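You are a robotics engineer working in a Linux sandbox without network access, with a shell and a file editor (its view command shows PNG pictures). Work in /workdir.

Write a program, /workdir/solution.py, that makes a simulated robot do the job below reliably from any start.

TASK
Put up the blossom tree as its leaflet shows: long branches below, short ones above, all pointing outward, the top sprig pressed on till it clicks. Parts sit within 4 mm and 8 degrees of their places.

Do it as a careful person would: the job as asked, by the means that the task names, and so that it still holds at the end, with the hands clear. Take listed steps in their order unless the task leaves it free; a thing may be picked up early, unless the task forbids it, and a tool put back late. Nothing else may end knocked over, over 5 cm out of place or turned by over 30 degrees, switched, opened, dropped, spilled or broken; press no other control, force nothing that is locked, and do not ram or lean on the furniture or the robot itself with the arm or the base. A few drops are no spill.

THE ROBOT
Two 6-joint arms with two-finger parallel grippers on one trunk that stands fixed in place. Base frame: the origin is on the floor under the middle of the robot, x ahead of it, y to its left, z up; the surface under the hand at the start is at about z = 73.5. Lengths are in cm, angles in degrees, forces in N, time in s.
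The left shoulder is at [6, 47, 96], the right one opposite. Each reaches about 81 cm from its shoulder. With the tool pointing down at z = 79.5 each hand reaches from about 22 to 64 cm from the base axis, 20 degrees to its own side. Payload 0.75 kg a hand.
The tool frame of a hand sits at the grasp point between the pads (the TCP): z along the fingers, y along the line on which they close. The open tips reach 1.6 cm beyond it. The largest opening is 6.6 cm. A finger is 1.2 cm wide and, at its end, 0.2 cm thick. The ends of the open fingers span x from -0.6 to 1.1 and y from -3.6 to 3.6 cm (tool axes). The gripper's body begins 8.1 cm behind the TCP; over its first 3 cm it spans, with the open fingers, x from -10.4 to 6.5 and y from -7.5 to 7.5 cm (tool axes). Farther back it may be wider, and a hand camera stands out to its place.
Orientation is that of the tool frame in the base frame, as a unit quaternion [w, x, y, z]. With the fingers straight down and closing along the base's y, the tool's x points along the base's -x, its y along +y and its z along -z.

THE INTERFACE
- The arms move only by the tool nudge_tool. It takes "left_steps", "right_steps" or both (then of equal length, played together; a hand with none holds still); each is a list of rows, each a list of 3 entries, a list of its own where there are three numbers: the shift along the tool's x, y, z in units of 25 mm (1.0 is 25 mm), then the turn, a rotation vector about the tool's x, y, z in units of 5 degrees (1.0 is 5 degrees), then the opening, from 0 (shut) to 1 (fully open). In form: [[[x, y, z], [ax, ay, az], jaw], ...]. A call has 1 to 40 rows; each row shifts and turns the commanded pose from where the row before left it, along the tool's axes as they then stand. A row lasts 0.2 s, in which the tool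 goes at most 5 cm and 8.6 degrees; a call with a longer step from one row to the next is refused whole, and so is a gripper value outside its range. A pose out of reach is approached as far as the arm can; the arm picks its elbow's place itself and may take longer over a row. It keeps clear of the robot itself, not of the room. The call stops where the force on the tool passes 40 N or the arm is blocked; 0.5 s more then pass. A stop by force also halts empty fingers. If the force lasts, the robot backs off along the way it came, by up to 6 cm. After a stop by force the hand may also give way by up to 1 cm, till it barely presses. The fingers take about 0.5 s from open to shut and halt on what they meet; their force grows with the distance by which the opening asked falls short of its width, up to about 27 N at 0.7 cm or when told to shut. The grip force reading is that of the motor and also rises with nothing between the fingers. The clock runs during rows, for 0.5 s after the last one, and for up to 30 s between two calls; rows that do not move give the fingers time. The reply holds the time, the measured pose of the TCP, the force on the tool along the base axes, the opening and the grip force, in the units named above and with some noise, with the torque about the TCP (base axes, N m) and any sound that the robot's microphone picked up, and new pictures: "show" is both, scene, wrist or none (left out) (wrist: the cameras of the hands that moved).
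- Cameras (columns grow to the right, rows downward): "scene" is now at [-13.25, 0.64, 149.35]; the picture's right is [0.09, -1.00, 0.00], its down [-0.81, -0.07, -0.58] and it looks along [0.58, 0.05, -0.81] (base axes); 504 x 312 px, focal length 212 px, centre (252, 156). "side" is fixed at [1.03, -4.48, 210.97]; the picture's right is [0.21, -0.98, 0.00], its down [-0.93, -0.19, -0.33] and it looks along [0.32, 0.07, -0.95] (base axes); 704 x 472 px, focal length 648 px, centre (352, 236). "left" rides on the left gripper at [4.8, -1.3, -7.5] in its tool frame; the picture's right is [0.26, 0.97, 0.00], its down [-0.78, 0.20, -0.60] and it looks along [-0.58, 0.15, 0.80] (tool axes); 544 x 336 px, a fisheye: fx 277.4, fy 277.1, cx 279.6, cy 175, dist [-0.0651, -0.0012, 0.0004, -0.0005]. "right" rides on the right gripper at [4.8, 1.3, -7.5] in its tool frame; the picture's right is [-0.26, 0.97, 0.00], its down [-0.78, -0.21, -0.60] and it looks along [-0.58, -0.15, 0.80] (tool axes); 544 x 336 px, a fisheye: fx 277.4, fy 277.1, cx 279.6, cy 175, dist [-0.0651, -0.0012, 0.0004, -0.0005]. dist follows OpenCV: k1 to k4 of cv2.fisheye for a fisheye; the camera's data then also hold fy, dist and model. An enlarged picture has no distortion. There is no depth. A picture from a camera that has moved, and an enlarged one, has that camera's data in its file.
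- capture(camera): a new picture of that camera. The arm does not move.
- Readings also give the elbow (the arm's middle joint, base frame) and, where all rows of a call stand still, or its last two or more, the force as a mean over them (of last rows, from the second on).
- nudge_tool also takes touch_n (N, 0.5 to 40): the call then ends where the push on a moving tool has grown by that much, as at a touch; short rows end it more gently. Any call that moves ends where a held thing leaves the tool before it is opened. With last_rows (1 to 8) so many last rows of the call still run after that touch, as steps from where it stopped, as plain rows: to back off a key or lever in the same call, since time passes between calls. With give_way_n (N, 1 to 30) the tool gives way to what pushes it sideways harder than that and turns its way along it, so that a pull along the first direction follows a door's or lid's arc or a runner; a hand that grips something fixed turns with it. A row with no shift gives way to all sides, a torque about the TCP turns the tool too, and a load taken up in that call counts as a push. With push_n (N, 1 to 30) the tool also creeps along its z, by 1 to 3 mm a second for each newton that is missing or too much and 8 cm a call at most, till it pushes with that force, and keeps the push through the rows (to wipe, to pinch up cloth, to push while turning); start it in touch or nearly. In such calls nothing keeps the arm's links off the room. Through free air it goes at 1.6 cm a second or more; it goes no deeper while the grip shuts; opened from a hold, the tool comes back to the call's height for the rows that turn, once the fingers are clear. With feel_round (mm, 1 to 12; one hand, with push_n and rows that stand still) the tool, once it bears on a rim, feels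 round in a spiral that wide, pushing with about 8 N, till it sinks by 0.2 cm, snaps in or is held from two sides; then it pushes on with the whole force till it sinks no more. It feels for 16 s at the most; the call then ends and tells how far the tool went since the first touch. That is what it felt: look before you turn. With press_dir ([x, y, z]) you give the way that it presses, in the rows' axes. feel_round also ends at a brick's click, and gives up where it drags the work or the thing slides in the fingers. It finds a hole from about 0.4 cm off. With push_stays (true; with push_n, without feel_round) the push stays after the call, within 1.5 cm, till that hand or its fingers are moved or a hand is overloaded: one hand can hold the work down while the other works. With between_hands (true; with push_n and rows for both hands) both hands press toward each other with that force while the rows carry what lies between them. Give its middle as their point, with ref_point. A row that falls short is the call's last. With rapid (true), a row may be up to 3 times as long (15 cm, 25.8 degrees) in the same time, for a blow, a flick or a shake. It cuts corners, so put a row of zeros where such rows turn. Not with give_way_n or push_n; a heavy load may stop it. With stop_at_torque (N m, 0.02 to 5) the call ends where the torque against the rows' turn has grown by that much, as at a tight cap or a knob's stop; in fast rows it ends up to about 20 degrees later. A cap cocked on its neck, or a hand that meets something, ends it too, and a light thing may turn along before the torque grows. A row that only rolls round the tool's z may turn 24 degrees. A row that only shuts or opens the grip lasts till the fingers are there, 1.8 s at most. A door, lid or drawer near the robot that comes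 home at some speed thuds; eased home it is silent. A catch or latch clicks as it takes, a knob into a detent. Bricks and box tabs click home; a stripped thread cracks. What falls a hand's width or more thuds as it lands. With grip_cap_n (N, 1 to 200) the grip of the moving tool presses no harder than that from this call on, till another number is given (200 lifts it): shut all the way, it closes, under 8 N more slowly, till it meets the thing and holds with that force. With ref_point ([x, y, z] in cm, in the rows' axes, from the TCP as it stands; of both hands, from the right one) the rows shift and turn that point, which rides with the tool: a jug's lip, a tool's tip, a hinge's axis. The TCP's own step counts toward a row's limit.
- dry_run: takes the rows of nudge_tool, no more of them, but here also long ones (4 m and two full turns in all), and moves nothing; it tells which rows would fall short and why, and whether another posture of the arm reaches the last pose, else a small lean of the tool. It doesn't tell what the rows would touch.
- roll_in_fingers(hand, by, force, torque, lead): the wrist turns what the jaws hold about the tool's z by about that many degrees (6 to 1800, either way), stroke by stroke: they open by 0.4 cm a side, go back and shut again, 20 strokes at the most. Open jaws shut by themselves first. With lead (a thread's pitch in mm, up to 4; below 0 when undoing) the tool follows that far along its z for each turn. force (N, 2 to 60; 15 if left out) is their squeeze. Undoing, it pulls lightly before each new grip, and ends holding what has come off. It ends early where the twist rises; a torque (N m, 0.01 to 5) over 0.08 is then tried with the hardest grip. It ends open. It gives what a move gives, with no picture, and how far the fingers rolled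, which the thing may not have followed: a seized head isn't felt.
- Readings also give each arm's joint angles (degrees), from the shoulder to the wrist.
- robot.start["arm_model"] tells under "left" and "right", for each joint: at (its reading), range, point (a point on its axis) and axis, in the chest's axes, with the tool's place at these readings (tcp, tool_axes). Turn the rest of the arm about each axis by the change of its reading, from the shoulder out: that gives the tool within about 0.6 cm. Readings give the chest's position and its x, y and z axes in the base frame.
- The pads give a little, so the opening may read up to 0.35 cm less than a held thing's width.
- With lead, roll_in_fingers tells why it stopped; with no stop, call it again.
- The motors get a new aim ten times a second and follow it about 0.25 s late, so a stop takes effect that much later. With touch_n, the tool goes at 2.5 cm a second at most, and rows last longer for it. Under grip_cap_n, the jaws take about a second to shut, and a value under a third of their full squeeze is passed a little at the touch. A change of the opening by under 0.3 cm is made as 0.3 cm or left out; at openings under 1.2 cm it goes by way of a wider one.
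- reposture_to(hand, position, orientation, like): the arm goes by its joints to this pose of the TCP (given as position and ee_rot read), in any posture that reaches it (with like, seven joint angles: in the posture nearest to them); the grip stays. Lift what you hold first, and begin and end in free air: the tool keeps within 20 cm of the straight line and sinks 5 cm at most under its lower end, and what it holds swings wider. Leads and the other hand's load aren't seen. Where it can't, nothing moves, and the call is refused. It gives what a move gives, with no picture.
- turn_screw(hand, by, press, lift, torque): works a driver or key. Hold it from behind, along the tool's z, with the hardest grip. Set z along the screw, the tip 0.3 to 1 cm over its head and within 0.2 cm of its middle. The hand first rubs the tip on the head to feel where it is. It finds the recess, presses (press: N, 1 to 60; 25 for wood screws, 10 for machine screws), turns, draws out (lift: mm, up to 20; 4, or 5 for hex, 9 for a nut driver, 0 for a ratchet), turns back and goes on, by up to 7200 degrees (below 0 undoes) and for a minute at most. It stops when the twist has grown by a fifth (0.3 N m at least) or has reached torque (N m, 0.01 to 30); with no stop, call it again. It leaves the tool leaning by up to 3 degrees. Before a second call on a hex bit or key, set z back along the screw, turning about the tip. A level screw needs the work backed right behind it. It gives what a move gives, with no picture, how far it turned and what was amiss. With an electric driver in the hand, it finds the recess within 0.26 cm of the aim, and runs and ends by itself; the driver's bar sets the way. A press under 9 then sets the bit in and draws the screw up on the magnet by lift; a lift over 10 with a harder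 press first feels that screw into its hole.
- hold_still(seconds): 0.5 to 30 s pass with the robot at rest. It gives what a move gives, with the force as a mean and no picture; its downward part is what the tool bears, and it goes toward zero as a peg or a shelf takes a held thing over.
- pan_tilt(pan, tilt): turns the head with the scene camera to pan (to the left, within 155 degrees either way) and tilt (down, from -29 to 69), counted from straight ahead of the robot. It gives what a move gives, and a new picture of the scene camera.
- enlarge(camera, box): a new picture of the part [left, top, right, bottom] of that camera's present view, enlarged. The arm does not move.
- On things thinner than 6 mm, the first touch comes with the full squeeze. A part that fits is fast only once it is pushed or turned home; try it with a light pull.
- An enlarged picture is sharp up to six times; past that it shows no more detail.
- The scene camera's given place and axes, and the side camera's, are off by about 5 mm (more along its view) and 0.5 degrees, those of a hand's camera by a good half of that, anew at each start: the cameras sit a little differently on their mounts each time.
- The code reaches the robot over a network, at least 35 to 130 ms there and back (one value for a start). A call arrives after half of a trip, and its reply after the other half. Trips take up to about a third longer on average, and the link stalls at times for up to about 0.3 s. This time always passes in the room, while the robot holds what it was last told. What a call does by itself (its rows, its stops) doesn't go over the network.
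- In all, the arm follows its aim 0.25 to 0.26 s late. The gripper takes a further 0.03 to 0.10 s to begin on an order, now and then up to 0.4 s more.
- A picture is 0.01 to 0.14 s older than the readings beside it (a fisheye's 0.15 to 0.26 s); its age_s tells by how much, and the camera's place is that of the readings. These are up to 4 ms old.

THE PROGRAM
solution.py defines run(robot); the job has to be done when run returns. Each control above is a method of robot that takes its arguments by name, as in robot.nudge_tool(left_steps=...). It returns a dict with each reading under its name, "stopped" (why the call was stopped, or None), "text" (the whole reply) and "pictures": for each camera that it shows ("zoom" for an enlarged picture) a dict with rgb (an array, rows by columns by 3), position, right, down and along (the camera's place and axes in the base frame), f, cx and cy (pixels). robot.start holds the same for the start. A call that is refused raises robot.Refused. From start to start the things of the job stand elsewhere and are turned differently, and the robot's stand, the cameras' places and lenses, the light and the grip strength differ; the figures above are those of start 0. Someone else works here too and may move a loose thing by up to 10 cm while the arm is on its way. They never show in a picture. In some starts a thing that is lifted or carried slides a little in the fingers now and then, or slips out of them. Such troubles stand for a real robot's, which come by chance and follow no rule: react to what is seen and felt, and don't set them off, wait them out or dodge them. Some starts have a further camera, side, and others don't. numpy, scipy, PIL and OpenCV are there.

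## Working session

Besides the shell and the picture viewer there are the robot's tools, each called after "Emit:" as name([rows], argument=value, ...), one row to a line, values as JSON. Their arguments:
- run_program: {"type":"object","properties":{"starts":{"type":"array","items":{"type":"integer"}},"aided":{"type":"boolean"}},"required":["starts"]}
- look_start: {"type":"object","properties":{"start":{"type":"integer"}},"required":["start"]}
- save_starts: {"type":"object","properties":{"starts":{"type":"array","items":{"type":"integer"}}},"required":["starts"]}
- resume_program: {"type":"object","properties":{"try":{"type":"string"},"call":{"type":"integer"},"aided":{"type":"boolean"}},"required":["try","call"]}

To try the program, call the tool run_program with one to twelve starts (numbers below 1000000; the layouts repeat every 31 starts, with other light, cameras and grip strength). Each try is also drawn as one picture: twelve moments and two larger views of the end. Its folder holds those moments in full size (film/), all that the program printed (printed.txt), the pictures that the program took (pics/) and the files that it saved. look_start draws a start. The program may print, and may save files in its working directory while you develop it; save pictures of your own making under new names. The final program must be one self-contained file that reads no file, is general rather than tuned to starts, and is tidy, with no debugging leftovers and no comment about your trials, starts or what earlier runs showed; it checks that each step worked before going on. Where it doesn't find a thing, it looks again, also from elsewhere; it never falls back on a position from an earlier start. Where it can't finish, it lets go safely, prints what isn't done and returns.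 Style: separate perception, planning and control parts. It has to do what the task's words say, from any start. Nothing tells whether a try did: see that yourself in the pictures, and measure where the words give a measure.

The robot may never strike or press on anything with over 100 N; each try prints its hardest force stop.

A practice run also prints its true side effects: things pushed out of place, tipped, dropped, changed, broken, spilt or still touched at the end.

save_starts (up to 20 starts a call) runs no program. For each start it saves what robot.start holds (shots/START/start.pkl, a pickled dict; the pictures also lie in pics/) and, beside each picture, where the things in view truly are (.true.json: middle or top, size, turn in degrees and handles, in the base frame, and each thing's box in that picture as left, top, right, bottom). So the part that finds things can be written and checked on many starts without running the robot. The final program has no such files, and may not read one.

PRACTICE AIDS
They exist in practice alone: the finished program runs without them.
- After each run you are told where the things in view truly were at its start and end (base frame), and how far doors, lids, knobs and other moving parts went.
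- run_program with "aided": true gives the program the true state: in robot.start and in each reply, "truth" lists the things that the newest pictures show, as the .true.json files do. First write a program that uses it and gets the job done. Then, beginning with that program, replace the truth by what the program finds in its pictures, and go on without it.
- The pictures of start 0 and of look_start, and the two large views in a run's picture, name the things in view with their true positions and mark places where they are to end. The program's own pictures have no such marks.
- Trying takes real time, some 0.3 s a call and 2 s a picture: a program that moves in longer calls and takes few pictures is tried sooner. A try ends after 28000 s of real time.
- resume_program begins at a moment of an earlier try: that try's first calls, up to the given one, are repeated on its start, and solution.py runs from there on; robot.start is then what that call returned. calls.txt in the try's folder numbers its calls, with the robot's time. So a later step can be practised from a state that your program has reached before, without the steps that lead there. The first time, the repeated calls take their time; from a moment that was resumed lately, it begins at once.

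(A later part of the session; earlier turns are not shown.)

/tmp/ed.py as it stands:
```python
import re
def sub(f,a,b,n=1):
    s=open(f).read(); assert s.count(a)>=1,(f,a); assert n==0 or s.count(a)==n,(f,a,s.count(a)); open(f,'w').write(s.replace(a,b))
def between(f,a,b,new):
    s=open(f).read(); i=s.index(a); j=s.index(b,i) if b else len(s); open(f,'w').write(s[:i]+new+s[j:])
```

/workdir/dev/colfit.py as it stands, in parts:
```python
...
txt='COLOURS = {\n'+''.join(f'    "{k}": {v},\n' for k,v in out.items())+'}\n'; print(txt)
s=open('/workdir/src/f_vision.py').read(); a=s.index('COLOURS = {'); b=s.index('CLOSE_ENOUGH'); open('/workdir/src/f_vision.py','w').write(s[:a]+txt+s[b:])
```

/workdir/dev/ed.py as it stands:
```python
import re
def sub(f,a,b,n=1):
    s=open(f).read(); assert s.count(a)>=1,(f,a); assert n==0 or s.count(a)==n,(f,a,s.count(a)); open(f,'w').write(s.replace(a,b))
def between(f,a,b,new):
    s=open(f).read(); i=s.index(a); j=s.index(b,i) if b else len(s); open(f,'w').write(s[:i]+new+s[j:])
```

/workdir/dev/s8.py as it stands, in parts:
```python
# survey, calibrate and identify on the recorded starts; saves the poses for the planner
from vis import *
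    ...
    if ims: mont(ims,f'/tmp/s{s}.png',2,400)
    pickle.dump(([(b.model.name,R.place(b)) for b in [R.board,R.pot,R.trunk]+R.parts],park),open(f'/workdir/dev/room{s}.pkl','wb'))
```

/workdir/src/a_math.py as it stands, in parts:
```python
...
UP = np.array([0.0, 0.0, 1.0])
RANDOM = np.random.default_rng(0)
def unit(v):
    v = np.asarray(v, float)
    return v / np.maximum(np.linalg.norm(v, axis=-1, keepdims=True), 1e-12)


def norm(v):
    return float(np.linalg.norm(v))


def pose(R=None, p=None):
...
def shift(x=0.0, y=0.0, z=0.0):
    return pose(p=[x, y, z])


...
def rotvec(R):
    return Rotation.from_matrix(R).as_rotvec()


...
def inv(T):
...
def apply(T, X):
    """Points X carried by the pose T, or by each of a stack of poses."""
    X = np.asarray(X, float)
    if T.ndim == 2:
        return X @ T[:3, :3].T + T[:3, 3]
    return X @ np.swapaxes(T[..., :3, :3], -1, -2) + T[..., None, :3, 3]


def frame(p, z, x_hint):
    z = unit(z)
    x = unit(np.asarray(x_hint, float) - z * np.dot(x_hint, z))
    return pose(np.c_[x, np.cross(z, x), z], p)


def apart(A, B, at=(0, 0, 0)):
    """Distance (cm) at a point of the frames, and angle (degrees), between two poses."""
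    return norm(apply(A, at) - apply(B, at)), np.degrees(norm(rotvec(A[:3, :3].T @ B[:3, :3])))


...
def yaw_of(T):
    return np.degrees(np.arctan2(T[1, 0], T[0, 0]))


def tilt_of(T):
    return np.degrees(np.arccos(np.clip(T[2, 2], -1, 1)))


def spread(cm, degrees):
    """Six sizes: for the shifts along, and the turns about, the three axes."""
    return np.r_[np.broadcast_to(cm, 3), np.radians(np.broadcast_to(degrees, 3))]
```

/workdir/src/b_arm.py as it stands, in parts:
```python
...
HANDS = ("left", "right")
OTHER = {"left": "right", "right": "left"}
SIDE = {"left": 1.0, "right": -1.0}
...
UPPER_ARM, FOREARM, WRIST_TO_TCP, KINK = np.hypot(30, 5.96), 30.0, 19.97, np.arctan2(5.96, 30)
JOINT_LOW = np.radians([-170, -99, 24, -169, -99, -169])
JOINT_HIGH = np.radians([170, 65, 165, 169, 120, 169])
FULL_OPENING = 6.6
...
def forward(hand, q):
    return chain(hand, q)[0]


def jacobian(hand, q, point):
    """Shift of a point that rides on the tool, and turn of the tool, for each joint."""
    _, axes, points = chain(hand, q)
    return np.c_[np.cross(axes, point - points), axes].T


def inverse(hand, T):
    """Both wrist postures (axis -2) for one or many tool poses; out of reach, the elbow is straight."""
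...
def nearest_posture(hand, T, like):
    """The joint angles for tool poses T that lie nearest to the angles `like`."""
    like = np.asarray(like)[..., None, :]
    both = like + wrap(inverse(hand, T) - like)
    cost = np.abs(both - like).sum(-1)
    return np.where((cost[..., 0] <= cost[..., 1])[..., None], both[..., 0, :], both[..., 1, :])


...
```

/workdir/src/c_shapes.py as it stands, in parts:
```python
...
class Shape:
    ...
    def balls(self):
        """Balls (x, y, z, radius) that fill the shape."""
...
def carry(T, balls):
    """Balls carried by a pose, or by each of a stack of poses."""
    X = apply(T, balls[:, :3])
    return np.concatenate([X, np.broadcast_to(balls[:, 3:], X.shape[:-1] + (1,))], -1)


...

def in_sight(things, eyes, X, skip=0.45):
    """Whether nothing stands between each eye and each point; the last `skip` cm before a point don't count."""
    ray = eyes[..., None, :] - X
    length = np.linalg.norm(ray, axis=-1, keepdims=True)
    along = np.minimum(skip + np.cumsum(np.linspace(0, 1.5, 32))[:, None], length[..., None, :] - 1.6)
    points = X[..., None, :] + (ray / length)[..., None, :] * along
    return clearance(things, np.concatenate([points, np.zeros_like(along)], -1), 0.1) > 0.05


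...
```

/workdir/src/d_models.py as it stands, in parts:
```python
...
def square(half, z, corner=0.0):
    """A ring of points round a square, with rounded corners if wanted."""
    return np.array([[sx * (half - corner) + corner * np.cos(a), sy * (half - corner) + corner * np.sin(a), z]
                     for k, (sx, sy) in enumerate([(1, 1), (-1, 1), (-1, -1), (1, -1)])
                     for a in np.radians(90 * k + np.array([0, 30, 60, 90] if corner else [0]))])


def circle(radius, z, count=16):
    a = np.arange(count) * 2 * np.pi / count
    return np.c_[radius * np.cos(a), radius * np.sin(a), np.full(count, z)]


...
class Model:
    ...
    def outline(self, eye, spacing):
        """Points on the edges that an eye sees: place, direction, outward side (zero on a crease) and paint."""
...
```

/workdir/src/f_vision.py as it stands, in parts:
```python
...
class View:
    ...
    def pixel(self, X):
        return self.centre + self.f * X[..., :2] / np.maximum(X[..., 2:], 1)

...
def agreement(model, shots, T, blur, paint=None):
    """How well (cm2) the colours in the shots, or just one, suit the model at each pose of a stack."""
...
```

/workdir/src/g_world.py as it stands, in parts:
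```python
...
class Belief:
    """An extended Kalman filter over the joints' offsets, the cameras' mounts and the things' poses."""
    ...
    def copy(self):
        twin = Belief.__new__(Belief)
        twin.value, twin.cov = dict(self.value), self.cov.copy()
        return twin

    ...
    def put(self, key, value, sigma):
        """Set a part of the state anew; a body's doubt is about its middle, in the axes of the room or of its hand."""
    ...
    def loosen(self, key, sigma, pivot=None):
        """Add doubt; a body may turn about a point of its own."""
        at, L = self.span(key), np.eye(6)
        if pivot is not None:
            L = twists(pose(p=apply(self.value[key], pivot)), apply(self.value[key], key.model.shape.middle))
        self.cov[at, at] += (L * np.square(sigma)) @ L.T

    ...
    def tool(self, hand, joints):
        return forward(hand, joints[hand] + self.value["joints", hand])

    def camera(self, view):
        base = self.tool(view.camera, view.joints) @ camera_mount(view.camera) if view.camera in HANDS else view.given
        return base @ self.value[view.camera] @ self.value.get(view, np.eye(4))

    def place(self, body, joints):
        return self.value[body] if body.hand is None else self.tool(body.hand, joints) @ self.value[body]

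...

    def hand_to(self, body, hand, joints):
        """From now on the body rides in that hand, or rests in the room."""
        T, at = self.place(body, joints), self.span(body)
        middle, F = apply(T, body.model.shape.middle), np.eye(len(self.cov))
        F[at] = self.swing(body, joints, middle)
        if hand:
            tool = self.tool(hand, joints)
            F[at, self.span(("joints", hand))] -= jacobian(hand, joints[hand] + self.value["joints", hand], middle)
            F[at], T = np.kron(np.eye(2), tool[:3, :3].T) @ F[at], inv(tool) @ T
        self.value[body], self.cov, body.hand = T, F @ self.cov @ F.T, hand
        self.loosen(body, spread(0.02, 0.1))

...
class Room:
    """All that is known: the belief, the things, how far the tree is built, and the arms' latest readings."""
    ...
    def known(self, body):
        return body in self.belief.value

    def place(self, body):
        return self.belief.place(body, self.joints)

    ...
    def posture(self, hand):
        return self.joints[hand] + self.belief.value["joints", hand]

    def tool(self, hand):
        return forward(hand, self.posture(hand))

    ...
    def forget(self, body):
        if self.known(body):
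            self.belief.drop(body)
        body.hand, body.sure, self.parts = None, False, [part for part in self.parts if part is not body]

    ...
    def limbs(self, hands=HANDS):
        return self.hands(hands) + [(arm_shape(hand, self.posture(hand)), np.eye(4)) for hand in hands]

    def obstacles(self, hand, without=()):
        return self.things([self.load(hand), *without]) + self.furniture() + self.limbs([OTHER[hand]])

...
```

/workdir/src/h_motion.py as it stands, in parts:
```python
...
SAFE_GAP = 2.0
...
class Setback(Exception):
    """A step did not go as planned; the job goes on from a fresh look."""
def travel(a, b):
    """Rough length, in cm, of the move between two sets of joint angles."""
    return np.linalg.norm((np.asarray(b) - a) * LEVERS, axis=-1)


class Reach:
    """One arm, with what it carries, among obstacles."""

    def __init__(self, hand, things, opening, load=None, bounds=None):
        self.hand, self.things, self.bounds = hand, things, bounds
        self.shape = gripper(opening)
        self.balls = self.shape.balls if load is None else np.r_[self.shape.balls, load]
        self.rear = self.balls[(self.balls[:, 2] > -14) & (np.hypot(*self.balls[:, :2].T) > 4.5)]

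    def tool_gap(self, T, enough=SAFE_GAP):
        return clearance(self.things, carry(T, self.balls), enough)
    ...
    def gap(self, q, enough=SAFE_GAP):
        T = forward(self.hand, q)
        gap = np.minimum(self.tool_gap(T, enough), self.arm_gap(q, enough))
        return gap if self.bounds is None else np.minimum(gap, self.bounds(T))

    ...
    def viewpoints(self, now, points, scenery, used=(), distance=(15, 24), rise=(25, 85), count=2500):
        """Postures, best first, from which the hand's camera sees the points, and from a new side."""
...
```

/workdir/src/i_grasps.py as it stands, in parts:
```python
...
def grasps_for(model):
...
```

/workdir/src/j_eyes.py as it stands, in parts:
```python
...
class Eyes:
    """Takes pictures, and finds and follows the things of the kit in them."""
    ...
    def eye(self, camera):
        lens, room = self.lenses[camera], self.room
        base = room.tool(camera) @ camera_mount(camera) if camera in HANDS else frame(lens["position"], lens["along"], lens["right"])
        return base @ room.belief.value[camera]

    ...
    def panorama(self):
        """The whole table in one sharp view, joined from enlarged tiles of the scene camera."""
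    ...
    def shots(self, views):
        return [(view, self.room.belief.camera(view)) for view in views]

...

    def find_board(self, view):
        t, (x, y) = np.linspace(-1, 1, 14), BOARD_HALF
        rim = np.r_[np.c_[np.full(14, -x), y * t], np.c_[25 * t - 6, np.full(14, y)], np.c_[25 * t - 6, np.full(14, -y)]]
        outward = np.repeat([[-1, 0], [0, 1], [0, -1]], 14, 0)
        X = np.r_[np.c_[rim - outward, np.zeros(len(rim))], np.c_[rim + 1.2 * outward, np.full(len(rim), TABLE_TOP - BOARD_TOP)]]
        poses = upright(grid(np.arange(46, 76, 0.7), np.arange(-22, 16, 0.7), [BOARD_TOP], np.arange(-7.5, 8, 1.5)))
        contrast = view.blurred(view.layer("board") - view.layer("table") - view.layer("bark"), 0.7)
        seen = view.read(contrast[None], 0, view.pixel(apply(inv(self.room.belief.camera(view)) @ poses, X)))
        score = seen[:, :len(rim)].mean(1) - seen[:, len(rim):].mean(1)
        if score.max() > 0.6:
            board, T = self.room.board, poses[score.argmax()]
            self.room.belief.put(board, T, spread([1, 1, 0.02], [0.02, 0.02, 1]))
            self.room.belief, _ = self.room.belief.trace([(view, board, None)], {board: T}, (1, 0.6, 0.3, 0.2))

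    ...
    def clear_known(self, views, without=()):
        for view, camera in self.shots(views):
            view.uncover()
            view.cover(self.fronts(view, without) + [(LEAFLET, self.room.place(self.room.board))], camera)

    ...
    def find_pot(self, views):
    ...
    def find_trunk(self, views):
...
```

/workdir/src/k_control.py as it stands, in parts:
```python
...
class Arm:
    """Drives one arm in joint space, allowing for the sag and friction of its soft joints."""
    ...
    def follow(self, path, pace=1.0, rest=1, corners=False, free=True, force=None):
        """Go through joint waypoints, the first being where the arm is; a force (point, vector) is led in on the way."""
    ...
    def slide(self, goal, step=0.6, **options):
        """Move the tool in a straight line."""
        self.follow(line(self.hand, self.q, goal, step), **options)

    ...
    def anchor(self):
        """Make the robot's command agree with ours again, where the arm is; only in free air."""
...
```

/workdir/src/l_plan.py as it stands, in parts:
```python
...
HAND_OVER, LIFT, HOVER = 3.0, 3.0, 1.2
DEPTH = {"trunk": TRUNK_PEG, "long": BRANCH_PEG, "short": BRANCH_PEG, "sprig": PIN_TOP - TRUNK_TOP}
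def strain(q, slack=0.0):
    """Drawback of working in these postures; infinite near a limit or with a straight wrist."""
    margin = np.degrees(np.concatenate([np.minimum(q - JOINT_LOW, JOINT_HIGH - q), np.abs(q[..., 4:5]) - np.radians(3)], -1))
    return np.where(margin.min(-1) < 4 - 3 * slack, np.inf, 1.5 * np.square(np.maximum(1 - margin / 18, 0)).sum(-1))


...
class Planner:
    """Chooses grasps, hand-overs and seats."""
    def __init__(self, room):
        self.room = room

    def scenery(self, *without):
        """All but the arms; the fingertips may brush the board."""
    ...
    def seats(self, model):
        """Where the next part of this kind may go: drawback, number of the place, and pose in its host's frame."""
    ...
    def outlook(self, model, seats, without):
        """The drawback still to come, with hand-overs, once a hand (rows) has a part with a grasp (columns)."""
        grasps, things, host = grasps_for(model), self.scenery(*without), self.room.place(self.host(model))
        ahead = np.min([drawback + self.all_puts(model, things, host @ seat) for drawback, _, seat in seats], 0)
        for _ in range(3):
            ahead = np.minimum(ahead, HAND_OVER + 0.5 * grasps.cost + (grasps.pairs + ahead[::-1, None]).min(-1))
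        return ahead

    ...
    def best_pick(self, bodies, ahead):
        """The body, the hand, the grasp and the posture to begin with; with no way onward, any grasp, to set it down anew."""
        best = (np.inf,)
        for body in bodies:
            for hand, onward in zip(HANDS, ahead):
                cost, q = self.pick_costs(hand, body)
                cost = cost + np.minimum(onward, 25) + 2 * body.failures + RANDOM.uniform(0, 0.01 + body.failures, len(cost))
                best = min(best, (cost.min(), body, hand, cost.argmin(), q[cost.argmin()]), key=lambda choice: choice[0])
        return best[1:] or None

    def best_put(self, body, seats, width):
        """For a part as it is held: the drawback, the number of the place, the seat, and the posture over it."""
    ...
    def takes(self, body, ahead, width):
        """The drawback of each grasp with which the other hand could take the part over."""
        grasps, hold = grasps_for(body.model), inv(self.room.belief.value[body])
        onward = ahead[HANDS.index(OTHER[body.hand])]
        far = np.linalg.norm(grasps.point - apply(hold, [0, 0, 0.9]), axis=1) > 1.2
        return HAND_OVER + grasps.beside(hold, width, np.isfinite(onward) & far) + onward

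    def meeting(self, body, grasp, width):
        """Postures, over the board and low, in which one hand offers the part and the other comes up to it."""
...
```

```bash
cd /workdir; cat > /tmp/e1.py <<'E'
from ed import *
sub('src/b_arm.py','''JOINT_LOW = np.radians([-170, -99, 24, -169, -99, -169])
JOINT_HIGH = np.radians([170, 65, 165, 169, 120, 169])''','''JOINT_LOW = np.radians([-171, -100, 24, -170, -100, -170])
JOINT_HIGH = np.radians([171, 68, 165, 170, 121, 170])''')
sub('src/c_shapes.py','def in_sight(things, eyes, X, skip=0.45):','def in_sight(things, eyes, X, skip=1.3):')
f='src/l_plan.py'
sub(f,'margin.min(-1) < 4 - 3 * slack','margin.min(-1) < 2.5 - 2 * slack')
sub(f,'np.abs(q[..., 4:5]) - np.radians(3)]','np.abs(q[..., 4:5]) - np.radians(5)]')
sub(f,'''                cost = cost + np.minimum(onward, 25) + 2 * body.failures + RANDOM.uniform(0, 0.01 + body.failures, len(cost))
''','''                misses = sum(norm(spot - self.room.middle(body)) < 3 for spot in self.misses)
                cost = cost + np.minimum(onward, 25) + misses * RANDOM.uniform(2, 4, len(cost))
''')
sub(f,'''        self.room = room

    def scenery''','''        self.room, self.misses = room, []

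    def scenery''')
f='src/h_motion.py'
sub(f,'def __init__(self, hand, things, opening, load=None, bounds=None):\n        self.hand, self.things, self.bounds = hand, things, bounds',
 'def __init__(self, hand, things, opening, load=None, bounds=None, margin=0.0):\n        self.hand, self.things, self.bounds = hand, things, bounds')
sub(f,'''        self.rear = self.balls[(self.balls[:, 2] > -14) & (np.hypot(*self.balls[:, :2].T) > 4.5)]
''','''        self.rear = self.balls[(self.balls[:, 2] > -14) & (np.hypot(*self.balls[:, :2].T) > 4.5)]
        self.balls = self.balls + [0, 0, 0, margin]
''')
f='src/g_world.py'
sub(f,'''    def hand_to(self''','''    def doubt(self, A):
        """The size, in cm and in degrees, of the error of a pose that changes with the state as A tells."""
        variance = np.diag(A @ self.cov @ A.T)
        return np.sqrt(variance[:3].sum()), np.degrees(np.sqrt(variance[3:].sum()))

    def hand_to(self''')
E
dev/py /tmp/e1.py; cat > src/m_skills.py <<'E'
from l_plan import *

PARKED = {hand: inverse(hand, frame([30, 46 * SIDE[hand], 110], [0.2, 0, -1], [-1, 0, 0]))[0] for hand in HANDS}
LANDMARKS = {"long": [[0, 0, -1.5], [0, 0, -0.5], [0, 0, 0.6], [0, 0, 1.6], [1.7, 0, 1.7], [3.2, 0, 2.0]],
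             "short": [[0, 0, -1.5], [0, 0, -0.5], [0, 0, 0.6], [0, 0, 1.6], [1.6, 0, 1.8]],
             "sprig": [[0, 0, 0.2], [0, 0, 1.2], [0, 0, 2.2]],
             "trunk": [[0, 0, 1.0], [0, 0, 16]] + [T[:3, 3] for T in SOCKETS],
             "pot": np.r_[square(5.6, 5.6), [[0, 0, 5.2]]]}
TIPS = {"trunk": [0, 0, 0], "long": [0, 0, -BRANCH_PEG], "short": [0, 0, -BRANCH_PEG], "sprig": [0, 0, 0]}
PUSH = {"trunk": 8.0, "long": 6.0, "short": 6.0, "sprig": 15.0}


class Moves:
    """Moves the arms through the room, and the hands' cameras to where they see."""

    def __init__(self, robot):
        self.room = Room()
        self.arms = {hand: Arm(robot, self.room, hand) for hand in HANDS}
        self.eyes, self.planner = Eyes(robot, self.room), Planner(self.room)

    def reach(self, hand, opening=0.0):
        room, load, bounds = self.room, self.room.load(hand), None
        span, A = room.belief.span(("joints", hand)), np.zeros((6, len(room.belief.cov)))
        A[:, span] = jacobian(hand, room.posture(hand), room.tool(hand)[:3, 3])
        margin = np.clip(2 * room.belief.doubt(A)[0] - 1.5, 0, 3)
        if load:
            middle, edge = apply(room.belief.value[load], [load.model.shape.middle]), room.place(room.board)[0, 3] - BOARD_HALF[0]
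            load, bounds = carry(room.belief.value[load], load.model.shape.balls), lambda T: apply(T, middle)[..., 0, 0] - edge + SAFE_GAP
        return Reach(hand, room.obstacles(hand), max(opening, room.openings[hand]), load, bounds, margin)

    def in_the_way(self, hand, postures):
        """Whether the other arm stands too near to these postures."""
        room, load = self.room, self.room.load(hand)
        load = load and carry(room.belief.value[load], load.model.shape.balls)
        return Reach(hand, room.limbs([OTHER[hand]]), FULL_OPENING, load).gap(np.array(postures), 5.0).min() < 3

    def route(self, hand, q, opening=0.0):
        arm = self.arms[hand]
        if arm.adrift:
            arm.anchor()
        return self.reach(hand, opening).route(arm.q, q)

    def run(self, hand, path, rest=1):
        arm, loaded = self.arms[hand], self.room.load(hand)
        arm.follow(path, 0.7 if loaded else 1.0, rest, corners=True)
        self.room.belief.loosen(("joints", hand), np.full(6, np.radians(0.05) * min(travel(path[0], path[-1]) / 30, 1)))
        if apart(arm.tool, forward(hand, path[-1]))[0] > 2 or np.abs(arm.q - path[-1]).max() > 0.3:
            arm.adrift = True
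            raise Setback(f"the {hand} arm did not get where it was sent")

    def go(self, hand, q, opening=0.0, also=()):
        """Bring an arm to a posture; the other one is parked first if it stands in the way of it, or of the postures to come."""
        path = None if self.in_the_way(hand, [q, *also]) and not self.room.load(OTHER[hand]) else self.route(hand, q, opening)
        if path is None and not self.room.load(OTHER[hand]):
            self.park(OTHER[hand])
            path = self.route(hand, q, opening)
        if path is None:
            raise Setback(f"the {hand} arm finds no free way")
        self.run(hand, path)

    def park(self, hand):
        if travel(self.arms[hand].q, PARKED[hand]) > 5:
            path = self.route(hand, PARKED[hand])
            if path is None:
                raise Setback(f"the {hand} arm finds no way back")
            self.run(hand, path)

    def clear_the_view(self):
        """Raise both hands from where they start, and swing them aside."""
        for hand, arm in self.arms.items():
            arm.anchor()
            raised = nearest_posture(hand, shift(z=max(0, 108 - arm.tool[2, 3])) @ arm.tool, arm.q)
            arm.follow([arm.q, raised, PARKED[hand]], corners=True)

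    def face(self, hand, points, used, **options):
        """Bring a hand's camera to where it sees the points from a new side, which is added to those used."""
        room, arm = self.room, self.arms[hand]
        reach = self.reach(hand, FULL_OPENING)
        for q in reach.viewpoints(arm.q, points, room.obstacles(hand), used, **options):
            path = self.route(hand, q, FULL_OPENING)
            if path:
                arm.asked = FULL_OPENING if reach.gap(arm.q) > 1 else arm.asked
                self.run(hand, path, rest=2)
                used.append(unit(self.eyes.eye(hand)[:3, 3] - points.mean(0)))
                return True
        return False

    def marks(self, body):
        return apply(self.room.place(body), LANDMARKS[body.model.name])

    def shoot(self, cameras, centre, radius):
        return [view for camera in cameras for view in self.eyes.shoot(camera, centre, radius)]

    def picture(self, cameras, body):
        shape = body.model.shape
        return self.shoot(cameras, self.room.middle(body), 0.5 * (shape.high - shape.low).max() + 2.5)

    def watch(self, cameras, body):
        return bool(self.eyes.observe(self.picture(cameras, body), body))

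    def calibrate(self, hand):
        """Learn an arm's offsets from views of the trunk and the pot; False if it has seen too little of them."""
        room, used, seen = self.room, [], 0
        for _ in range(9):
            body = room.pot if seen == 3 and len(used) < 6 else room.trunk
            if self.face(hand, self.marks(body), used, distance=(22, 30)):
                seen += self.watch([hand], body)
            if seen == 5:
                break
        return seen >= 3

    def inspect(self, hand, body):
        """Two close views of a loose part, or of the place where it was; returns the parts made out there."""
        centre, marks, used, views = self.room.middle(body), self.marks(body), [], []
        for _ in range(2):
            if self.face(hand, marks, used, distance=(17, 24)):
                views += self.shoot([hand], centre, 9)
        if body is self.room.trunk:
            return self.eyes.observe(views, body)
        return self.eyes.find_parts(views, centre) if len(views) == 2 else []


class Skills(Moves):
    """Picks parts up, passes them from hand to hand, and sets them in."""

    def seize(self, hand, body, grasp):
        """From a little way off, come up to a thing under the camera's eye and shut the fingers on it."""
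        room, arm, grasps = self.room, self.arms[hand], grasps_for(body.model)
        G, width, point = grasps.tool[grasp], grasps.width[grasp], grasps.point[grasp]
        arm.grip(width + PLAY)
        room.belief.loosen(body, spread(0.2, 1.5))
        views = self.picture([hand] + [body.hand] * bool(body.hand), body)
        if not self.eyes.observe(views, body) and not self.eyes.present(views, body):
            raise Setback(f"the {body.model.name} is not where it was")
        goal, pads = room.place(body) @ G, apply(inv(G), point)
        if apart(arm.tool, goal @ shift(z=-BACK), pads)[0] > 2:
            raise Setback(f"the {body.model.name} has moved")
        for back, tolerance in ((2.2, 0.15), (0.0, 0.12)):
            arm.slide(goal @ shift(z=-back))
            arm.settle(goal @ shift(z=-back), pads, tolerance, tries=3)
        held = arm.grip(0)
        if held < 0.45 * width or held > width + 0.6:
            arm.grip(width + PLAY)
            self.back_off(hand)
            raise Setback(f"the fingers missed the {body.model.name}")
        if not body.hand:
            room.belief.value[body] = pose(p=-arm.tool[:3, 1] * apply(inv(arm.tool) @ room.place(body), point)[1]) @ room.place(body)
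        room.belief.hand_to(body, hand, room.joints)
        room.belief.loosen(body, spread(0.15, 4), point)
        self.widths[hand] = width

    def back_off(self, hand):
        arm = self.arms[hand]
        arm.slide(arm.tool @ shift(z=-BACK), 1.0)

    def pick(self, hand, body, grasp, q):
        room, arm, grasps = self.room, self.arms[hand], grasps_for(body.model)
        opening = grasps.width[grasp] + PLAY
        arm.asked = opening
        self.go(hand, q, opening, [nearest_posture(hand, room.place(body) @ grasps.tool[grasp], q)])
        self.seize(hand, body, grasp)
        arm.slide(shift(z=LIFT + (body is room.trunk)) @ arm.tool, 0.8, rest=2)
        self.measure(body)

    def measure(self, body):
        """Learn how a part lies in the hand: with that hand's camera, and with the other's if that is not enough."""
        room, hand, used = self.room, body.hand, []
        cameras, seen = [hand, "scene"], False
        for _ in range(4):
            seen = self.watch(cameras, body) or seen
            far, angle = room.belief.doubt(np.eye(len(room.belief.cov))[room.belief.span(body)])
            if seen and far < 0.25 and angle < 3:
                return
            room.belief.loosen(body, spread(0.15, 5) * (not seen))
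            cameras = [OTHER[hand]] * self.face(OTHER[hand], self.marks(body), used, rise=(0, 80)) + [hand, "scene"]
        if not seen:
            raise Setback(f"the {body.model.name} can't be made out in the hand")

    def hand_over(self, body, grasp, offered, poised):
        room, giver, taker = self.room, body.hand, OTHER[body.hand]
        opening = grasps_for(body.model).width[grasp] + PLAY
        self.go(giver, offered)
        self.arms[taker].asked = opening
        self.go(taker, nearest_posture(taker, room.place(body) @ grasps_for(body.model).tool[grasp] @ shift(z=-BACK), poised), opening)
        self.seize(taker, body, grasp)
        self.arms[giver].grip(self.widths[giver] + PLAY)
        self.back_off(giver)
        self.arms[giver].grip(self.widths[giver] + PLAY, rest=1)
        self.watch([giver, taker, "scene"], body)

    def insert(self, body, seat, q):
        """Set a part into its seat, while the other hand's camera looks on."""
        room, hand, host = self.room, body.hand, self.planner.host(body.model)
        arm, depth, tip = self.arms[hand], DEPTH[body.model.name], TIPS[body.model.name]

        def goal(height):
            return room.place(host) @ seat @ shift(z=height) @ inv(room.belief.value[body])

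        def look():
            room.belief.loosen(body, spread(0.1, 1.5))
            room.belief.loosen(host, spread([0.15, 0.15, 0.03], [0.3, 0.3, 1]))
            return self.eyes.observe(self.shoot(cameras, apply(room.place(host) @ seat, tip) + [0, 0, depth + 1], radius), body, host)

        self.go(hand, q, also=[nearest_posture(hand, goal(0), q)])
        mouth = apply(room.place(host) @ seat, tip) + [0, 0, depth]
        used, radius = [unit(self.eyes.eye(hand)[:3, 3] - mouth)], 10 if body is room.trunk else 6.5
        points = mouth + np.outer([-0.8, 0.2, 1.2, 2.2, 3.2][body is room.trunk:], UP)
        cameras = [OTHER[hand]] * self.face(OTHER[hand], points, used, distance=(14, 22), rise=(10, 50)) + [hand, "scene"]
        for height in (depth + 0.7, depth + 0.3):
            if len(look()) < 2:
                raise Setback(f"the {body.model.name} and its seat can't be made out together")
            arm.slide(goal(height), 0.4)
            arm.settle(goal(height), apply(room.belief.value[body], tip), 0.06)
        self.lower(body, host, goal, look)
E
cat > /tmp/e1.py <<'E'
from ed import *
f='src/j_eyes.py'
sub(f,'''    def find_board(self''','''    def present(self, views, body):
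        """Whether the colours, at least, show the body where it is thought to be."""
        self.clear_known(views, [body])
        return bool(views) and agreement(body.model, self.shots(views), self.room.place(body)[None], 0.15)[0] > 0.5

    def find_board(self''')
sub('src/m_skills.py','''        self.eyes, self.planner = Eyes(robot, self.room), Planner(self.room)
''','''        self.eyes, self.planner, self.widths = Eyes(robot, self.room), Planner(self.room), {}
''')
E
dev/py /tmp/e1.py
cat > dev/probe.py <<'E'
# instrumentation for practice runs: log file, overlays, checkpoints
import sys,os,time,pickle,io,traceback
import numpy as np, cv2
import m_skills as K
from m_skills import *
np.set_printoptions(precision=2,suppress=True,linewidth=200)
CENTRE={'long':[5.3,0,2.35],'short':[2.95,-.3,2.2],'sprig':[0,0,3.6],'trunk':[0,0,8.35],'pot':[0,0,2.7]}
S=dict(calls=0,t=0,n=0,truth=None,lengths=None,depth=0,reply=None)
def log(*a):
    with open('log.txt','a') as f: print(f"[{S['calls']} {S['t']:.0f}s]"+' '*S['depth'],*a,file=f)
class Spy:
    def __init__(s,robot): s._r=robot; s.start=robot.start; s.Refused=robot.Refused
    def __getattr__(s,name):
        def call(**k):
            r=getattr(s._r,name)(**k); S['calls']+=1; S['t']=r.get('time_s',S['t'])
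            if r.get('truth'): S['truth']=r['truth']['things'] if isinstance(r['truth'],dict) else r['truth']
            if 'time_s' in r and name!='enlarge': S['reply']=r
            odd=[l for l in r['text'].splitlines() if not l.startswith(('left_','right_','time_s','chest','head','truth')) and name!='enlarge' and name!='pan_tilt']
            if r['stopped'] or any('sound' in l.lower() or 'click' in l or 'thud' in l for l in odd): log('!!',name,r['stopped'],' | '.join(odd)[:300])
            return r
        return call
def draw(v,T,model,im=None,col=(255,0,255)):
    if im is None: im=v.smooth[:,:,::-1].astype(np.uint8).copy()
    X=model.outline(inv(T)[:3,3],3/v.scale)[0]; Y=apply(T,X); Y=Y[Y[:,2]>3]
    for u in v.pixel(Y): cv2.circle(im,(int(round(u[0])),int(round(u[1]))),0,col,-1)
    return im
def overlay(room,views,bodies,good,tag,poses=None):
    ims=[]
    for v in views:
        im=v.smooth[:,:,::-1].astype(np.uint8).copy()
        for b in bodies:
            if room.known(b): draw(v,inv(room.belief.camera(v))@room.belief.place(b,v.joints),b.model,im,(255,0,255) if b in good else (255,255,0))
        ims.append(im if len(views)==1 and v.camera=='scene' else cv2.resize(im,(int(im.shape[1]*440/im.shape[0]),440),interpolation=cv2.INTER_AREA))
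    if ims: os.makedirs('ov',exist_ok=True); cv2.imwrite(f"ov/{S['calls']:04d}_{tag}.jpg",np.hstack(ims),[cv2.IMWRITE_JPEG_QUALITY,88])
def versus(body,T):
    if not S['truth']: return ''
    c=apply(T,CENTRE[body.model.name]); ts=[t for t in S['truth'] if body.model.name in t['name']]
    if not ts: return ''
    t=min(ts,key=lambda t:norm(c-t['centre'])); return f"truth d{c-t['centre']} tilt {tilt_of(T):.1f}|{t['tilt']} yaw {yaw_of(T):.1f}|{t['yaw']}"
_trace=Belief.trace
def trace(self,pairs,guesses,*a):
    out=_trace(self,pairs,guesses,*a)
    if S['lengths'] is None: S['lengths']=' '.join(f"{p[0].camera[0]}:{p[1].model.name[:2]} {l[0]:.0f}/{l[1]:.0f}" for p,l in zip(pairs,out[1]))
    return out
Belief.trace=trace
_observe=Eyes.observe
def observe(self,views,*bodies):
    R=self.room; before=[R.place(b) for b in bodies]; S['lengths']=None; out=_observe(self,views,*bodies)
    if not S.get('quiet'):
        log('obs',S['lengths'],'->',' '.join(f"{b.model.name} {apart(R.place(b),T,b.model.shape.middle)[0]:.2f}cm {apart(R.place(b),T)[1]:.1f}d {versus(b,R.place(b))}" if b in out else f'{b.model.name} LOST' for b,T in zip(bodies,before)))
        overlay(R,views,bodies,out,'_'.join(b.model.name for b in bodies))
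    return out
Eyes.observe=observe
_find=Eyes.find_parts
def find_parts(self,views,*a,**k):
    S['quiet']=True; out=_find(self,views,*a,**k); S['quiet']=False; R=self.room
    log('parts',' '.join(f"{b.model.name[:2]}{R.middle(b).round().astype(int)[:2]}/{tilt_of(R.place(b)):.0f}" for b in (out if a else R.parts)),f'of {len(R.parts)}')
    overlay(R,views,R.parts+([] if a else [R.pot,R.trunk]),out,'parts'); return out
Eyes.find_parts=find_parts
def short(a):
    if isinstance(a,Body): return a.model.name
    if isinstance(a,Model): return a.name
    if isinstance(a,np.ndarray): return str(np.degrees(a).round().astype(int)) if a.shape==(6,) else ''
    return str(a) if isinstance(a,(str,int,float,np.integer)) else ''
def traced(cls,*names):
    for name in names:
        def wrap_(f,name=name):
            def g(self,*a,**k):
                log(name,*[short(x) for x in a]); S['depth']+=1
                try: return f(self,*a,**k)
                finally: S['depth']-=1
            return g
        if hasattr(cls,name): setattr(cls,name,wrap_(getattr(cls,name)))
_settle=Arm.settle
def settle(self,goal,point=(0,0,0),*a,**k):
    e=apart(self.tool,goal,point); n=S['calls']; out=_settle(self,goal,point,*a,**k); log(f"settle {e[0]:.2f} {e[1]:.1f}d -> {out:.2f} {apart(self.tool,goal)[1]:.1f}d in {S['calls']-n}"); return out
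Arm.settle=settle
_grip=Arm.grip
def grip(self,opening,*a,**k):
    out=_grip(self,opening,*a,**k)
    if opening==0: log('shut',self.hand,out,self.reply[self.hand+'_gripper_force'])
    return out
Arm.grip=grip
MODELS={m.name:m for m in (POT,TRUNK,SPRIG,BOARD,LONG,SHORT)}
class P(pickle.Pickler):
    def persistent_id(s,o): return o.name if isinstance(o,Model) else 'robot' if isinstance(o,Spy) else None
def save(job,tag=''):
    for a in job.arms.values(): a.reply={k:v for k,v in a.reply.items() if k!='pictures'}
    job.eyes.lenses={c:{**l,'rgb':np.zeros(l['rgb'].shape[:2]+(0,))} for c,l in job.eyes.lenses.items()}
    os.makedirs('ck',exist_ok=True); P(open(f"ck/{S['calls']}.pkl",'wb')).dump(job); log('checkpoint',tag)
def restore(file,robot=None):
    class U(pickle.Unpickler):
        def persistent_load(s,k): return robot if k=='robot' else MODELS[k]
    S['calls']=int(os.path.basename(file)[:-4]); return U(open(file,'rb')).load()
E
cat > solution.py <<'E'
import sys; sys.path[:0]=['/workdir/dev','/workdir/src']
from probe import *
traced(Moves,'calibrate','inspect','park','go'); traced(Skills,'pick','measure','hand_over','insert')
class Job(Skills):
    def lower(self,body,host,goal,look):
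        room,hand=self.room,body.hand; arm=self.arms[hand]; depth=DEPTH[body.model.name]; tip=TIPS[body.model.name]
        def state(tag):
            d=inv(goal(0)@room.belief.value[body])@room.place(body); log(tag,'tip',apply(d,tip)-tip,'turn',np.degrees(rotvec(d[:3,:3])),'F',arm.reply[hand+'_ft_force'],'w',room.openings[hand])
        look(); state('hover'); save(self,'hover')
        for h in (depth-.5,depth/2-.3,0):
            arm.slide(goal(h),.3,rest=3,free=False); state(f'at {h:.1f}')
        look(); state('seen')
        for F in ((5,10,20,30) if body.model is SPRIG else (4,10)):
            arm.follow([arm.q,nearest_posture(hand,goal(0),arm.q)],rest=3,free=False,force=(apply(room.place(body),tip),-F*UP)); state(f'push {F}')
        look(); state('seen')
        arm.follow([arm.q,nearest_posture(hand,goal(0),arm.q)],rest=3,free=False); state('eased')
        room.belief.hand_to(body,None,room.joints); arm.grip(self.widths[hand]+PLAY); self.back_off(hand); arm.grip(arm.asked)
        look(); d=inv(room.place(host)@self.seat)@room.place(body); log('free',d[:3,3],np.degrees(rotvec(d[:3,:3]))); return d
    def step(self,m):
        room,P=self.room,self.planner; seats=P.seats(m); bodies=[room.trunk] if m is TRUNK else [b for b in room.parts if b.model is m]
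        ahead=P.outlook(m,seats,bodies if m is TRUNK else []); b,h,k,q=P.best_pick(bodies,ahead); g=grasps_for(m)
        bodies=[x for x in self.inspect(h,b) if x.model is m]; b,h,k,q=P.best_pick(bodies,ahead); log('site',g.site[k],'ahead',ahead[HANDS.index(h)][k])
        self.pick(h,b,k,q)
        for _ in range(4):
            w=self.widths[b.hand]; put=P.best_put(b,seats,w); takes=P.takes(b,ahead,w); log('put',put[:2],'take',takes.min())
            if put[0]<=takes.min()+.5: break
            for k in np.argsort(takes)[:4]:
                mt=P.meeting(b,k,w)
                if mt: break
            log('site',g.site[k]); self.hand_over(b,k,*mt)
        self.seat=put[2]; self.insert(b,put[2],put[3])
        if m is TRUNK: room.planted=True
        else: room.mounted[put[1]]=inv(room.place(room.trunk))@room.place(b); room.forget(b)
def run(robot):
    J=Job(Spy(robot)); R,E=J.room,J.eyes
    try:
        J.clear_the_view(); v=E.panorama(); E.find_board(v); E.find_pot([v])
        while not R.known(R.trunk): E.find_trunk([v])
        E.find_parts([v])
        for h in HANDS: J.calibrate(h); J.park(h)
        for m in [TRUNK]+[p[0] for p in PLACES]:
            save(J,m.name); J.step(m)
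    except Exception as e: log(traceback.format_exc()); print(repr(e))
    print('cpu',round(time.process_time()))
E
```

```text
(no output)
```

Emit:
run_program(starts=[11,12], aided=true)

```text
start 11: the program ran to its end; ended at 76 s after 36 calls; force stops 0; side effects: none; picture: runs/010_start11/film.png
truly, at the start (base frame, cm): blue glazed pot middle [54.2, -9.9, 77.1], turned -90.0 degrees; tree trunk middle [36.6, -4.0, 82.7], turned -67.0 degrees; long branch middle [34.7, 10.0, 78.8], turned 90.0 degrees; long branch middle [43.9, 10.0, 78.8], turned 90.0 degrees; long branch middle [53.1, 10.0, 78.8], turned 90.0 degrees; long branch middle [61.5, 10.4, 77.0], turned -96.0 degrees; short branch middle [32.6, -28.7, 76.4], turned -161.0 degrees; short branch middle [38.2, -23.9, 76.4], turned -16.0 degrees; short branch middle [56.7, -31.1, 76.4], turned 49.0 degrees; top sprig middle [63.9, -27.4, 75.5], turned 3.0 degrees; blossom tree work board middle [60.2, -9.9, 75.4], turned -90.0 degrees
truly, at the end (base frame, cm): blue glazed pot middle [54.2, -9.9, 77.1], turned -90.0 degrees; tree trunk middle [36.6, -4.0, 82.7], turned -67.0 degrees; long branch middle [34.7, 10.0, 78.8], turned 90.0 degrees; long branch middle [43.9, 10.0, 78.8], turned 90.0 degrees; long branch middle [53.1, 10.0, 78.8], turned 90.0 degrees; long branch middle [61.5, 10.4, 77.0], turned -96.0 degrees; short branch middle [32.6, -28.7, 76.4], turned -161.0 degrees; short branch middle [38.2, -23.9, 76.4], turned -16.0 degrees; short branch middle [56.7, -31.1, 76.4], turned 49.0 degrees; top sprig middle [63.9, -27.4, 75.5], turned 3.0 degrees
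truly, parts that move: red gift box front wall turns from 90 (shut) to 0 (open) degrees: 0 at the start, 0 to 0 on the way, 0 at the end; red gift box right front ear turns from 90 (shut) to 0 (open) degrees: -0 at the start, -0 to -0 on the way, -0 at the end; red gift box left front ear turns from 90 (shut) to 0 (open) degrees: -0 at the start, -0 to -0 on the way, -0 at the end
PicklingError("Can't pickle <class '<run_path>.Job'>: import of module '<run_path>' failed")
cpu 10

start 12: the program ran to its end; ended at 84 s after 38 calls; force stops 0; side effects: none; picture: runs/010_start12/film.png
truly, at the start (base frame, cm): blue glazed pot middle [48.5, 0.8, 77.1], turned 91.0 degrees; tree trunk middle [32.8, -0.5, 82.7], turned 69.0 degrees; long branch middle [33.5, 32.6, 75.1], turned -149.0 degrees; long branch middle [39.7, 14.1, 78.8], turned 90.0 degrees; long branch middle [48.9, 14.2, 78.8], turned 90.0 degrees; long branch middle [58.1, 14.3, 78.8], turned 90.0 degrees; short branch middle [50.2, -19.5, 76.0], turned -46.0 degrees; short branch middle [44.0, -13.4, 76.4], turned 13.0 degrees; short branch middle [51.6, -39.9, 75.1], turned -55.0 degrees; top sprig middle [62.3, -17.1, 75.5], turned 93.0 degrees; blossom tree work board middle [56.2, -5.7, 75.4], turned -90.0 degrees; blossom tree leaflet middle [76.1, -5.5, 87.7], turned -90.0 degrees
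truly, at the end (base frame, cm): blue glazed pot middle [48.5, 0.8, 77.1], turned 91.0 degrees; tree trunk middle [32.8, -0.5, 82.7], turned 69.0 degrees; long branch middle [33.5, 32.6, 75.1], turned -149.0 degrees; long branch middle [39.7, 14.1, 78.8], turned 90.0 degrees; long branch middle [48.9, 14.2, 78.8], turned 90.0 degrees; long branch middle [58.1, 14.3, 78.8], turned 90.0 degrees; short branch middle [50.2, -19.5, 76.0], turned -46.0 degrees; short branch middle [44.0, -13.4, 76.4], turned 13.0 degrees; short branch middle [51.6, -39.9, 75.1], turned -55.0 degrees; top sprig middle [62.3, -17.1, 75.5], turned 93.0 degrees
PicklingError("Can't pickle <class '<run_path>.Job'>: import of module '<run_path>' failed")
cpu 9
```

```bash
cd /workdir; cp solution.py dev/exp1.py; cat > solution.py <<'E'
import sys; sys.path[:0]=['/workdir/dev','/workdir/src']
from exp1 import run
E
cat runs/010_start11/log.txt | cut -c1-170 | head -32; ls runs/010_start11 runs/010_start11/ov
```

```text
[14 10s] obs s:po 117/136 -> pot 0.08cm 0.0d truth d[-0.47 -0.37  0.  ] tilt 0.0|0 yaw -0.1|-90.0
[14 10s] obs s:tr 110/135 -> trunk 0.06cm 0.0d truth d[-0.52 -0.32  0.21] tilt 0.2|0 yaw -67.4|-67.0
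[14 10s] parts lo[61 10]/17 sh[ 38 -24]/128 sh[ 32 -29]/125 lo[53 10]/4 lo[34 10]/2 sp[ 63 -28]/91 sh[ 57 -31]/57 lo[45 10]/14 of 8
[14 10s] calibrate left
[16 23s]  obs l:tr 118/131 -> trunk 0.17cm 0.2d truth d[-0.37 -0.4   0.23] tilt 0.1|0 yaw -67.6|-67.0
[18 28s]  obs l:tr 121/138 -> trunk 0.17cm 0.2d truth d[-0.21 -0.35  0.23] tilt 0.1|0 yaw -67.8|-67.0
[20 32s]  obs l:tr 117/125 -> trunk 0.15cm 0.1d truth d[-0.12 -0.48  0.24] tilt 0.2|0 yaw -67.8|-67.0
[22 38s]  obs l:po 98/100 -> pot 0.12cm 0.1d truth d[-0.14 -0.7   0.01] tilt 0.0|0 yaw -0.5|-90.0
[24 45s]  obs l:tr 120/131 -> trunk 0.11cm 0.1d truth d[ 0.04 -0.52  0.12] tilt 0.0|0 yaw -68.0|-67.0
[24 45s] park left
[25 50s] calibrate right
[27 54s]  obs r:tr 135/150 -> trunk 0.23cm 0.2d truth d[ 0.24 -0.4   0.12] tilt 0.0|0 yaw -67.7|-67.0
[29 57s]  obs r:tr 93/108 -> trunk 0.32cm 0.3d truth d[ 0.51 -0.24  0.14] tilt 0.1|0 yaw -67.4|-67.0
[31 60s]  obs r:tr 118/131 -> trunk 0.05cm 0.1d truth d[ 0.53 -0.22  0.19] tilt 0.1|0 yaw -67.4|-67.0
[33 66s]  obs r:po 108/109 -> pot 0.05cm 0.0d truth d[ 0.46 -0.21  0.03] tilt 0.1|0 yaw -0.2|-90.0
[35 70s]  obs r:tr 115/132 -> trunk 0.09cm 0.1d truth d[ 0.65 -0.11  0.15] tilt 0.1|0 yaw -67.4|-67.0
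[35 70s] park right
[36 76s] Traceback (most recent call last):
  File "solution.py", line 42, in run
    save(J,m.name); J.step(m)
    ~~~~^^^^^^^^^^
  File "/workdir/dev/probe.py", line 90, in save
    os.makedirs('ck',exist_ok=True); P(open(f"ck/{S['calls']}.pkl",'wb')).dump(job); log('checkpoint',tag)
                                     ~~~~~~~~~~~~~~~~~~~~~~~~~~~~~~~~~~~~~~~~~^^^^^
_pickle.PicklingError: Can't pickle <class '<run_path>.Job'>: import of module '<run_path>' failed

runs/010_start11:
calls.txt
ck
film
film.png
log.txt
ov
pics
printed.txt
solution.py

runs/010_start11/ov:
0014_parts.jpg
0014_pot.jpg
0014_trunk.jpg
0016_trunk.jpg
0018_trunk.jpg
0020_trunk.jpg
0022_pot.jpg
0024_trunk.jpg
0027_trunk.jpg
0029_trunk.jpg
0031_trunk.jpg
0033_pot.jpg
0035_trunk.jpg
```

Emit:
run_program(starts=[11,12], aided=true)

```text
start 11: the program ran to its end; ended at 258 s after 163 calls; force stops 0; side effects: mai branch1 is still touched; picture: runs/011_start11/film.png
truly, at the start (base frame, cm): blue glazed pot middle [54.2, -9.9, 77.1], turned -90.0 degrees; tree trunk middle [36.6, -4.0, 82.7], turned -67.0 degrees; long branch middle [34.7, 10.0, 78.8], turned 90.0 degrees; long branch middle [43.9, 10.0, 78.8], turned 90.0 degrees; long branch middle [53.1, 10.0, 78.8], turned 90.0 degrees; long branch middle [61.5, 10.4, 77.0], turned -96.0 degrees; short branch middle [32.6, -28.7, 76.4], turned -161.0 degrees; short branch middle [38.2, -23.9, 76.4], turned -16.0 degrees; short branch middle [56.7, -31.1, 76.4], turned 49.0 degrees; top sprig middle [63.9, -27.4, 75.5], turned 3.0 degrees; blossom tree work board middle [60.2, -9.9, 75.4], turned -90.0 degrees
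truly, at the end (base frame, cm): blue glazed pot middle [53.9, -9.6, 77.1], turned -90.0 degrees; tree trunk middle [53.9, -9.6, 85.0], turned -89.0 degrees; long branch middle [46.4, -2.5, 87.4], turned 136.0 degrees; long branch middle [62.0, -2.6, 92.7], turned 44.0 degrees; long branch middle [52.8, 10.3, 78.8], turned 90.0 degrees; long branch middle [61.1, 10.7, 77.0], turned -96.0 degrees; short branch middle [32.3, -28.4, 76.4], turned -160.0 degrees; short branch middle [38.0, -23.6, 76.4], turned -16.0 degrees; short branch middle [56.5, -30.8, 76.4], turned 49.0 degrees; top sprig middle [63.7, -27.1, 75.5], turned 3.0 degrees; blossom tree work board middle [59.9, -9.6, 75.4], turned -90.0 degrees; blossom tree leaflet middle [79.8, -9.7, 87.7], turned -90.0 degrees
truly, parts that move: red gift box front wall turns from 90 (shut) to 0 (open) degrees: 0 at the start, 0 to 0 on the way, 0 at the end; red gift box right front ear turns from 90 (shut) to 0 (open) degrees: -0 at the start, -0 to -0 on the way, -0 at the end; red gift box left front ear turns from 90 (shut) to 0 (open) degrees: -0 at the start, -0 to -0 on the way, -0 at the end
Setback('the left arm did not get where it was sent')
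cpu 30

start 12: the program ran to its end; ended at 396 s after 291 calls; force stops 0; side effects: none; picture: runs/011_start12/film.png
truly, at the start (base frame, cm): blue glazed pot middle [48.5, 0.8, 77.1], turned 91.0 degrees; tree trunk middle [32.8, -0.5, 82.7], turned 69.0 degrees; long branch middle [33.5, 32.6, 75.1], turned -149.0 degrees; long branch middle [39.7, 14.1, 78.8], turned 90.0 degrees; long branch middle [48.9, 14.2, 78.8], turned 90.0 degrees; long branch middle [58.1, 14.3, 78.8], turned 90.0 degrees; short branch middle [50.2, -19.5, 76.0], turned -46.0 degrees; short branch middle [44.0, -13.4, 76.4], turned 13.0 degrees; short branch middle [51.6, -39.9, 75.1], turned -55.0 degrees; top sprig middle [62.3, -17.1, 75.5], turned 93.0 degrees; blossom tree work board middle [56.2, -5.7, 75.4], turned -90.0 degrees; blossom tree leaflet middle [76.1, -5.5, 87.7], turned -90.0 degrees
truly, at the end (base frame, cm): blue glazed pot middle [48.5, 0.8, 77.1], turned 91.0 degrees; tree trunk middle [48.5, 0.8, 85.0], turned -177.0 degrees; long branch middle [41.5, -7.0, 87.2], turned -132.0 degrees; long branch middle [40.7, 7.7, 86.6], turned 138.0 degrees; long branch middle [48.9, 14.2, 78.8], turned 90.0 degrees; long branch middle [55.4, 8.6, 87.4], turned 48.0 degrees; short branch middle [50.2, -19.5, 76.0], turned -46.0 degrees; short branch middle [44.0, -13.4, 76.4], turned 13.0 degrees; short branch middle [51.6, -39.9, 75.1], turned -55.0 degrees; top sprig middle [62.3, -17.1, 75.5], turned 93.0 degrees; blossom tree work board middle [56.2, -5.7, 75.4], turned -90.0 degrees; blossom tree leaflet middle [76.1, -5.5, 87.7], turned -90.0 degrees
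TypeError('cannot unpack non-iterable NoneType object')
cpu 42
```

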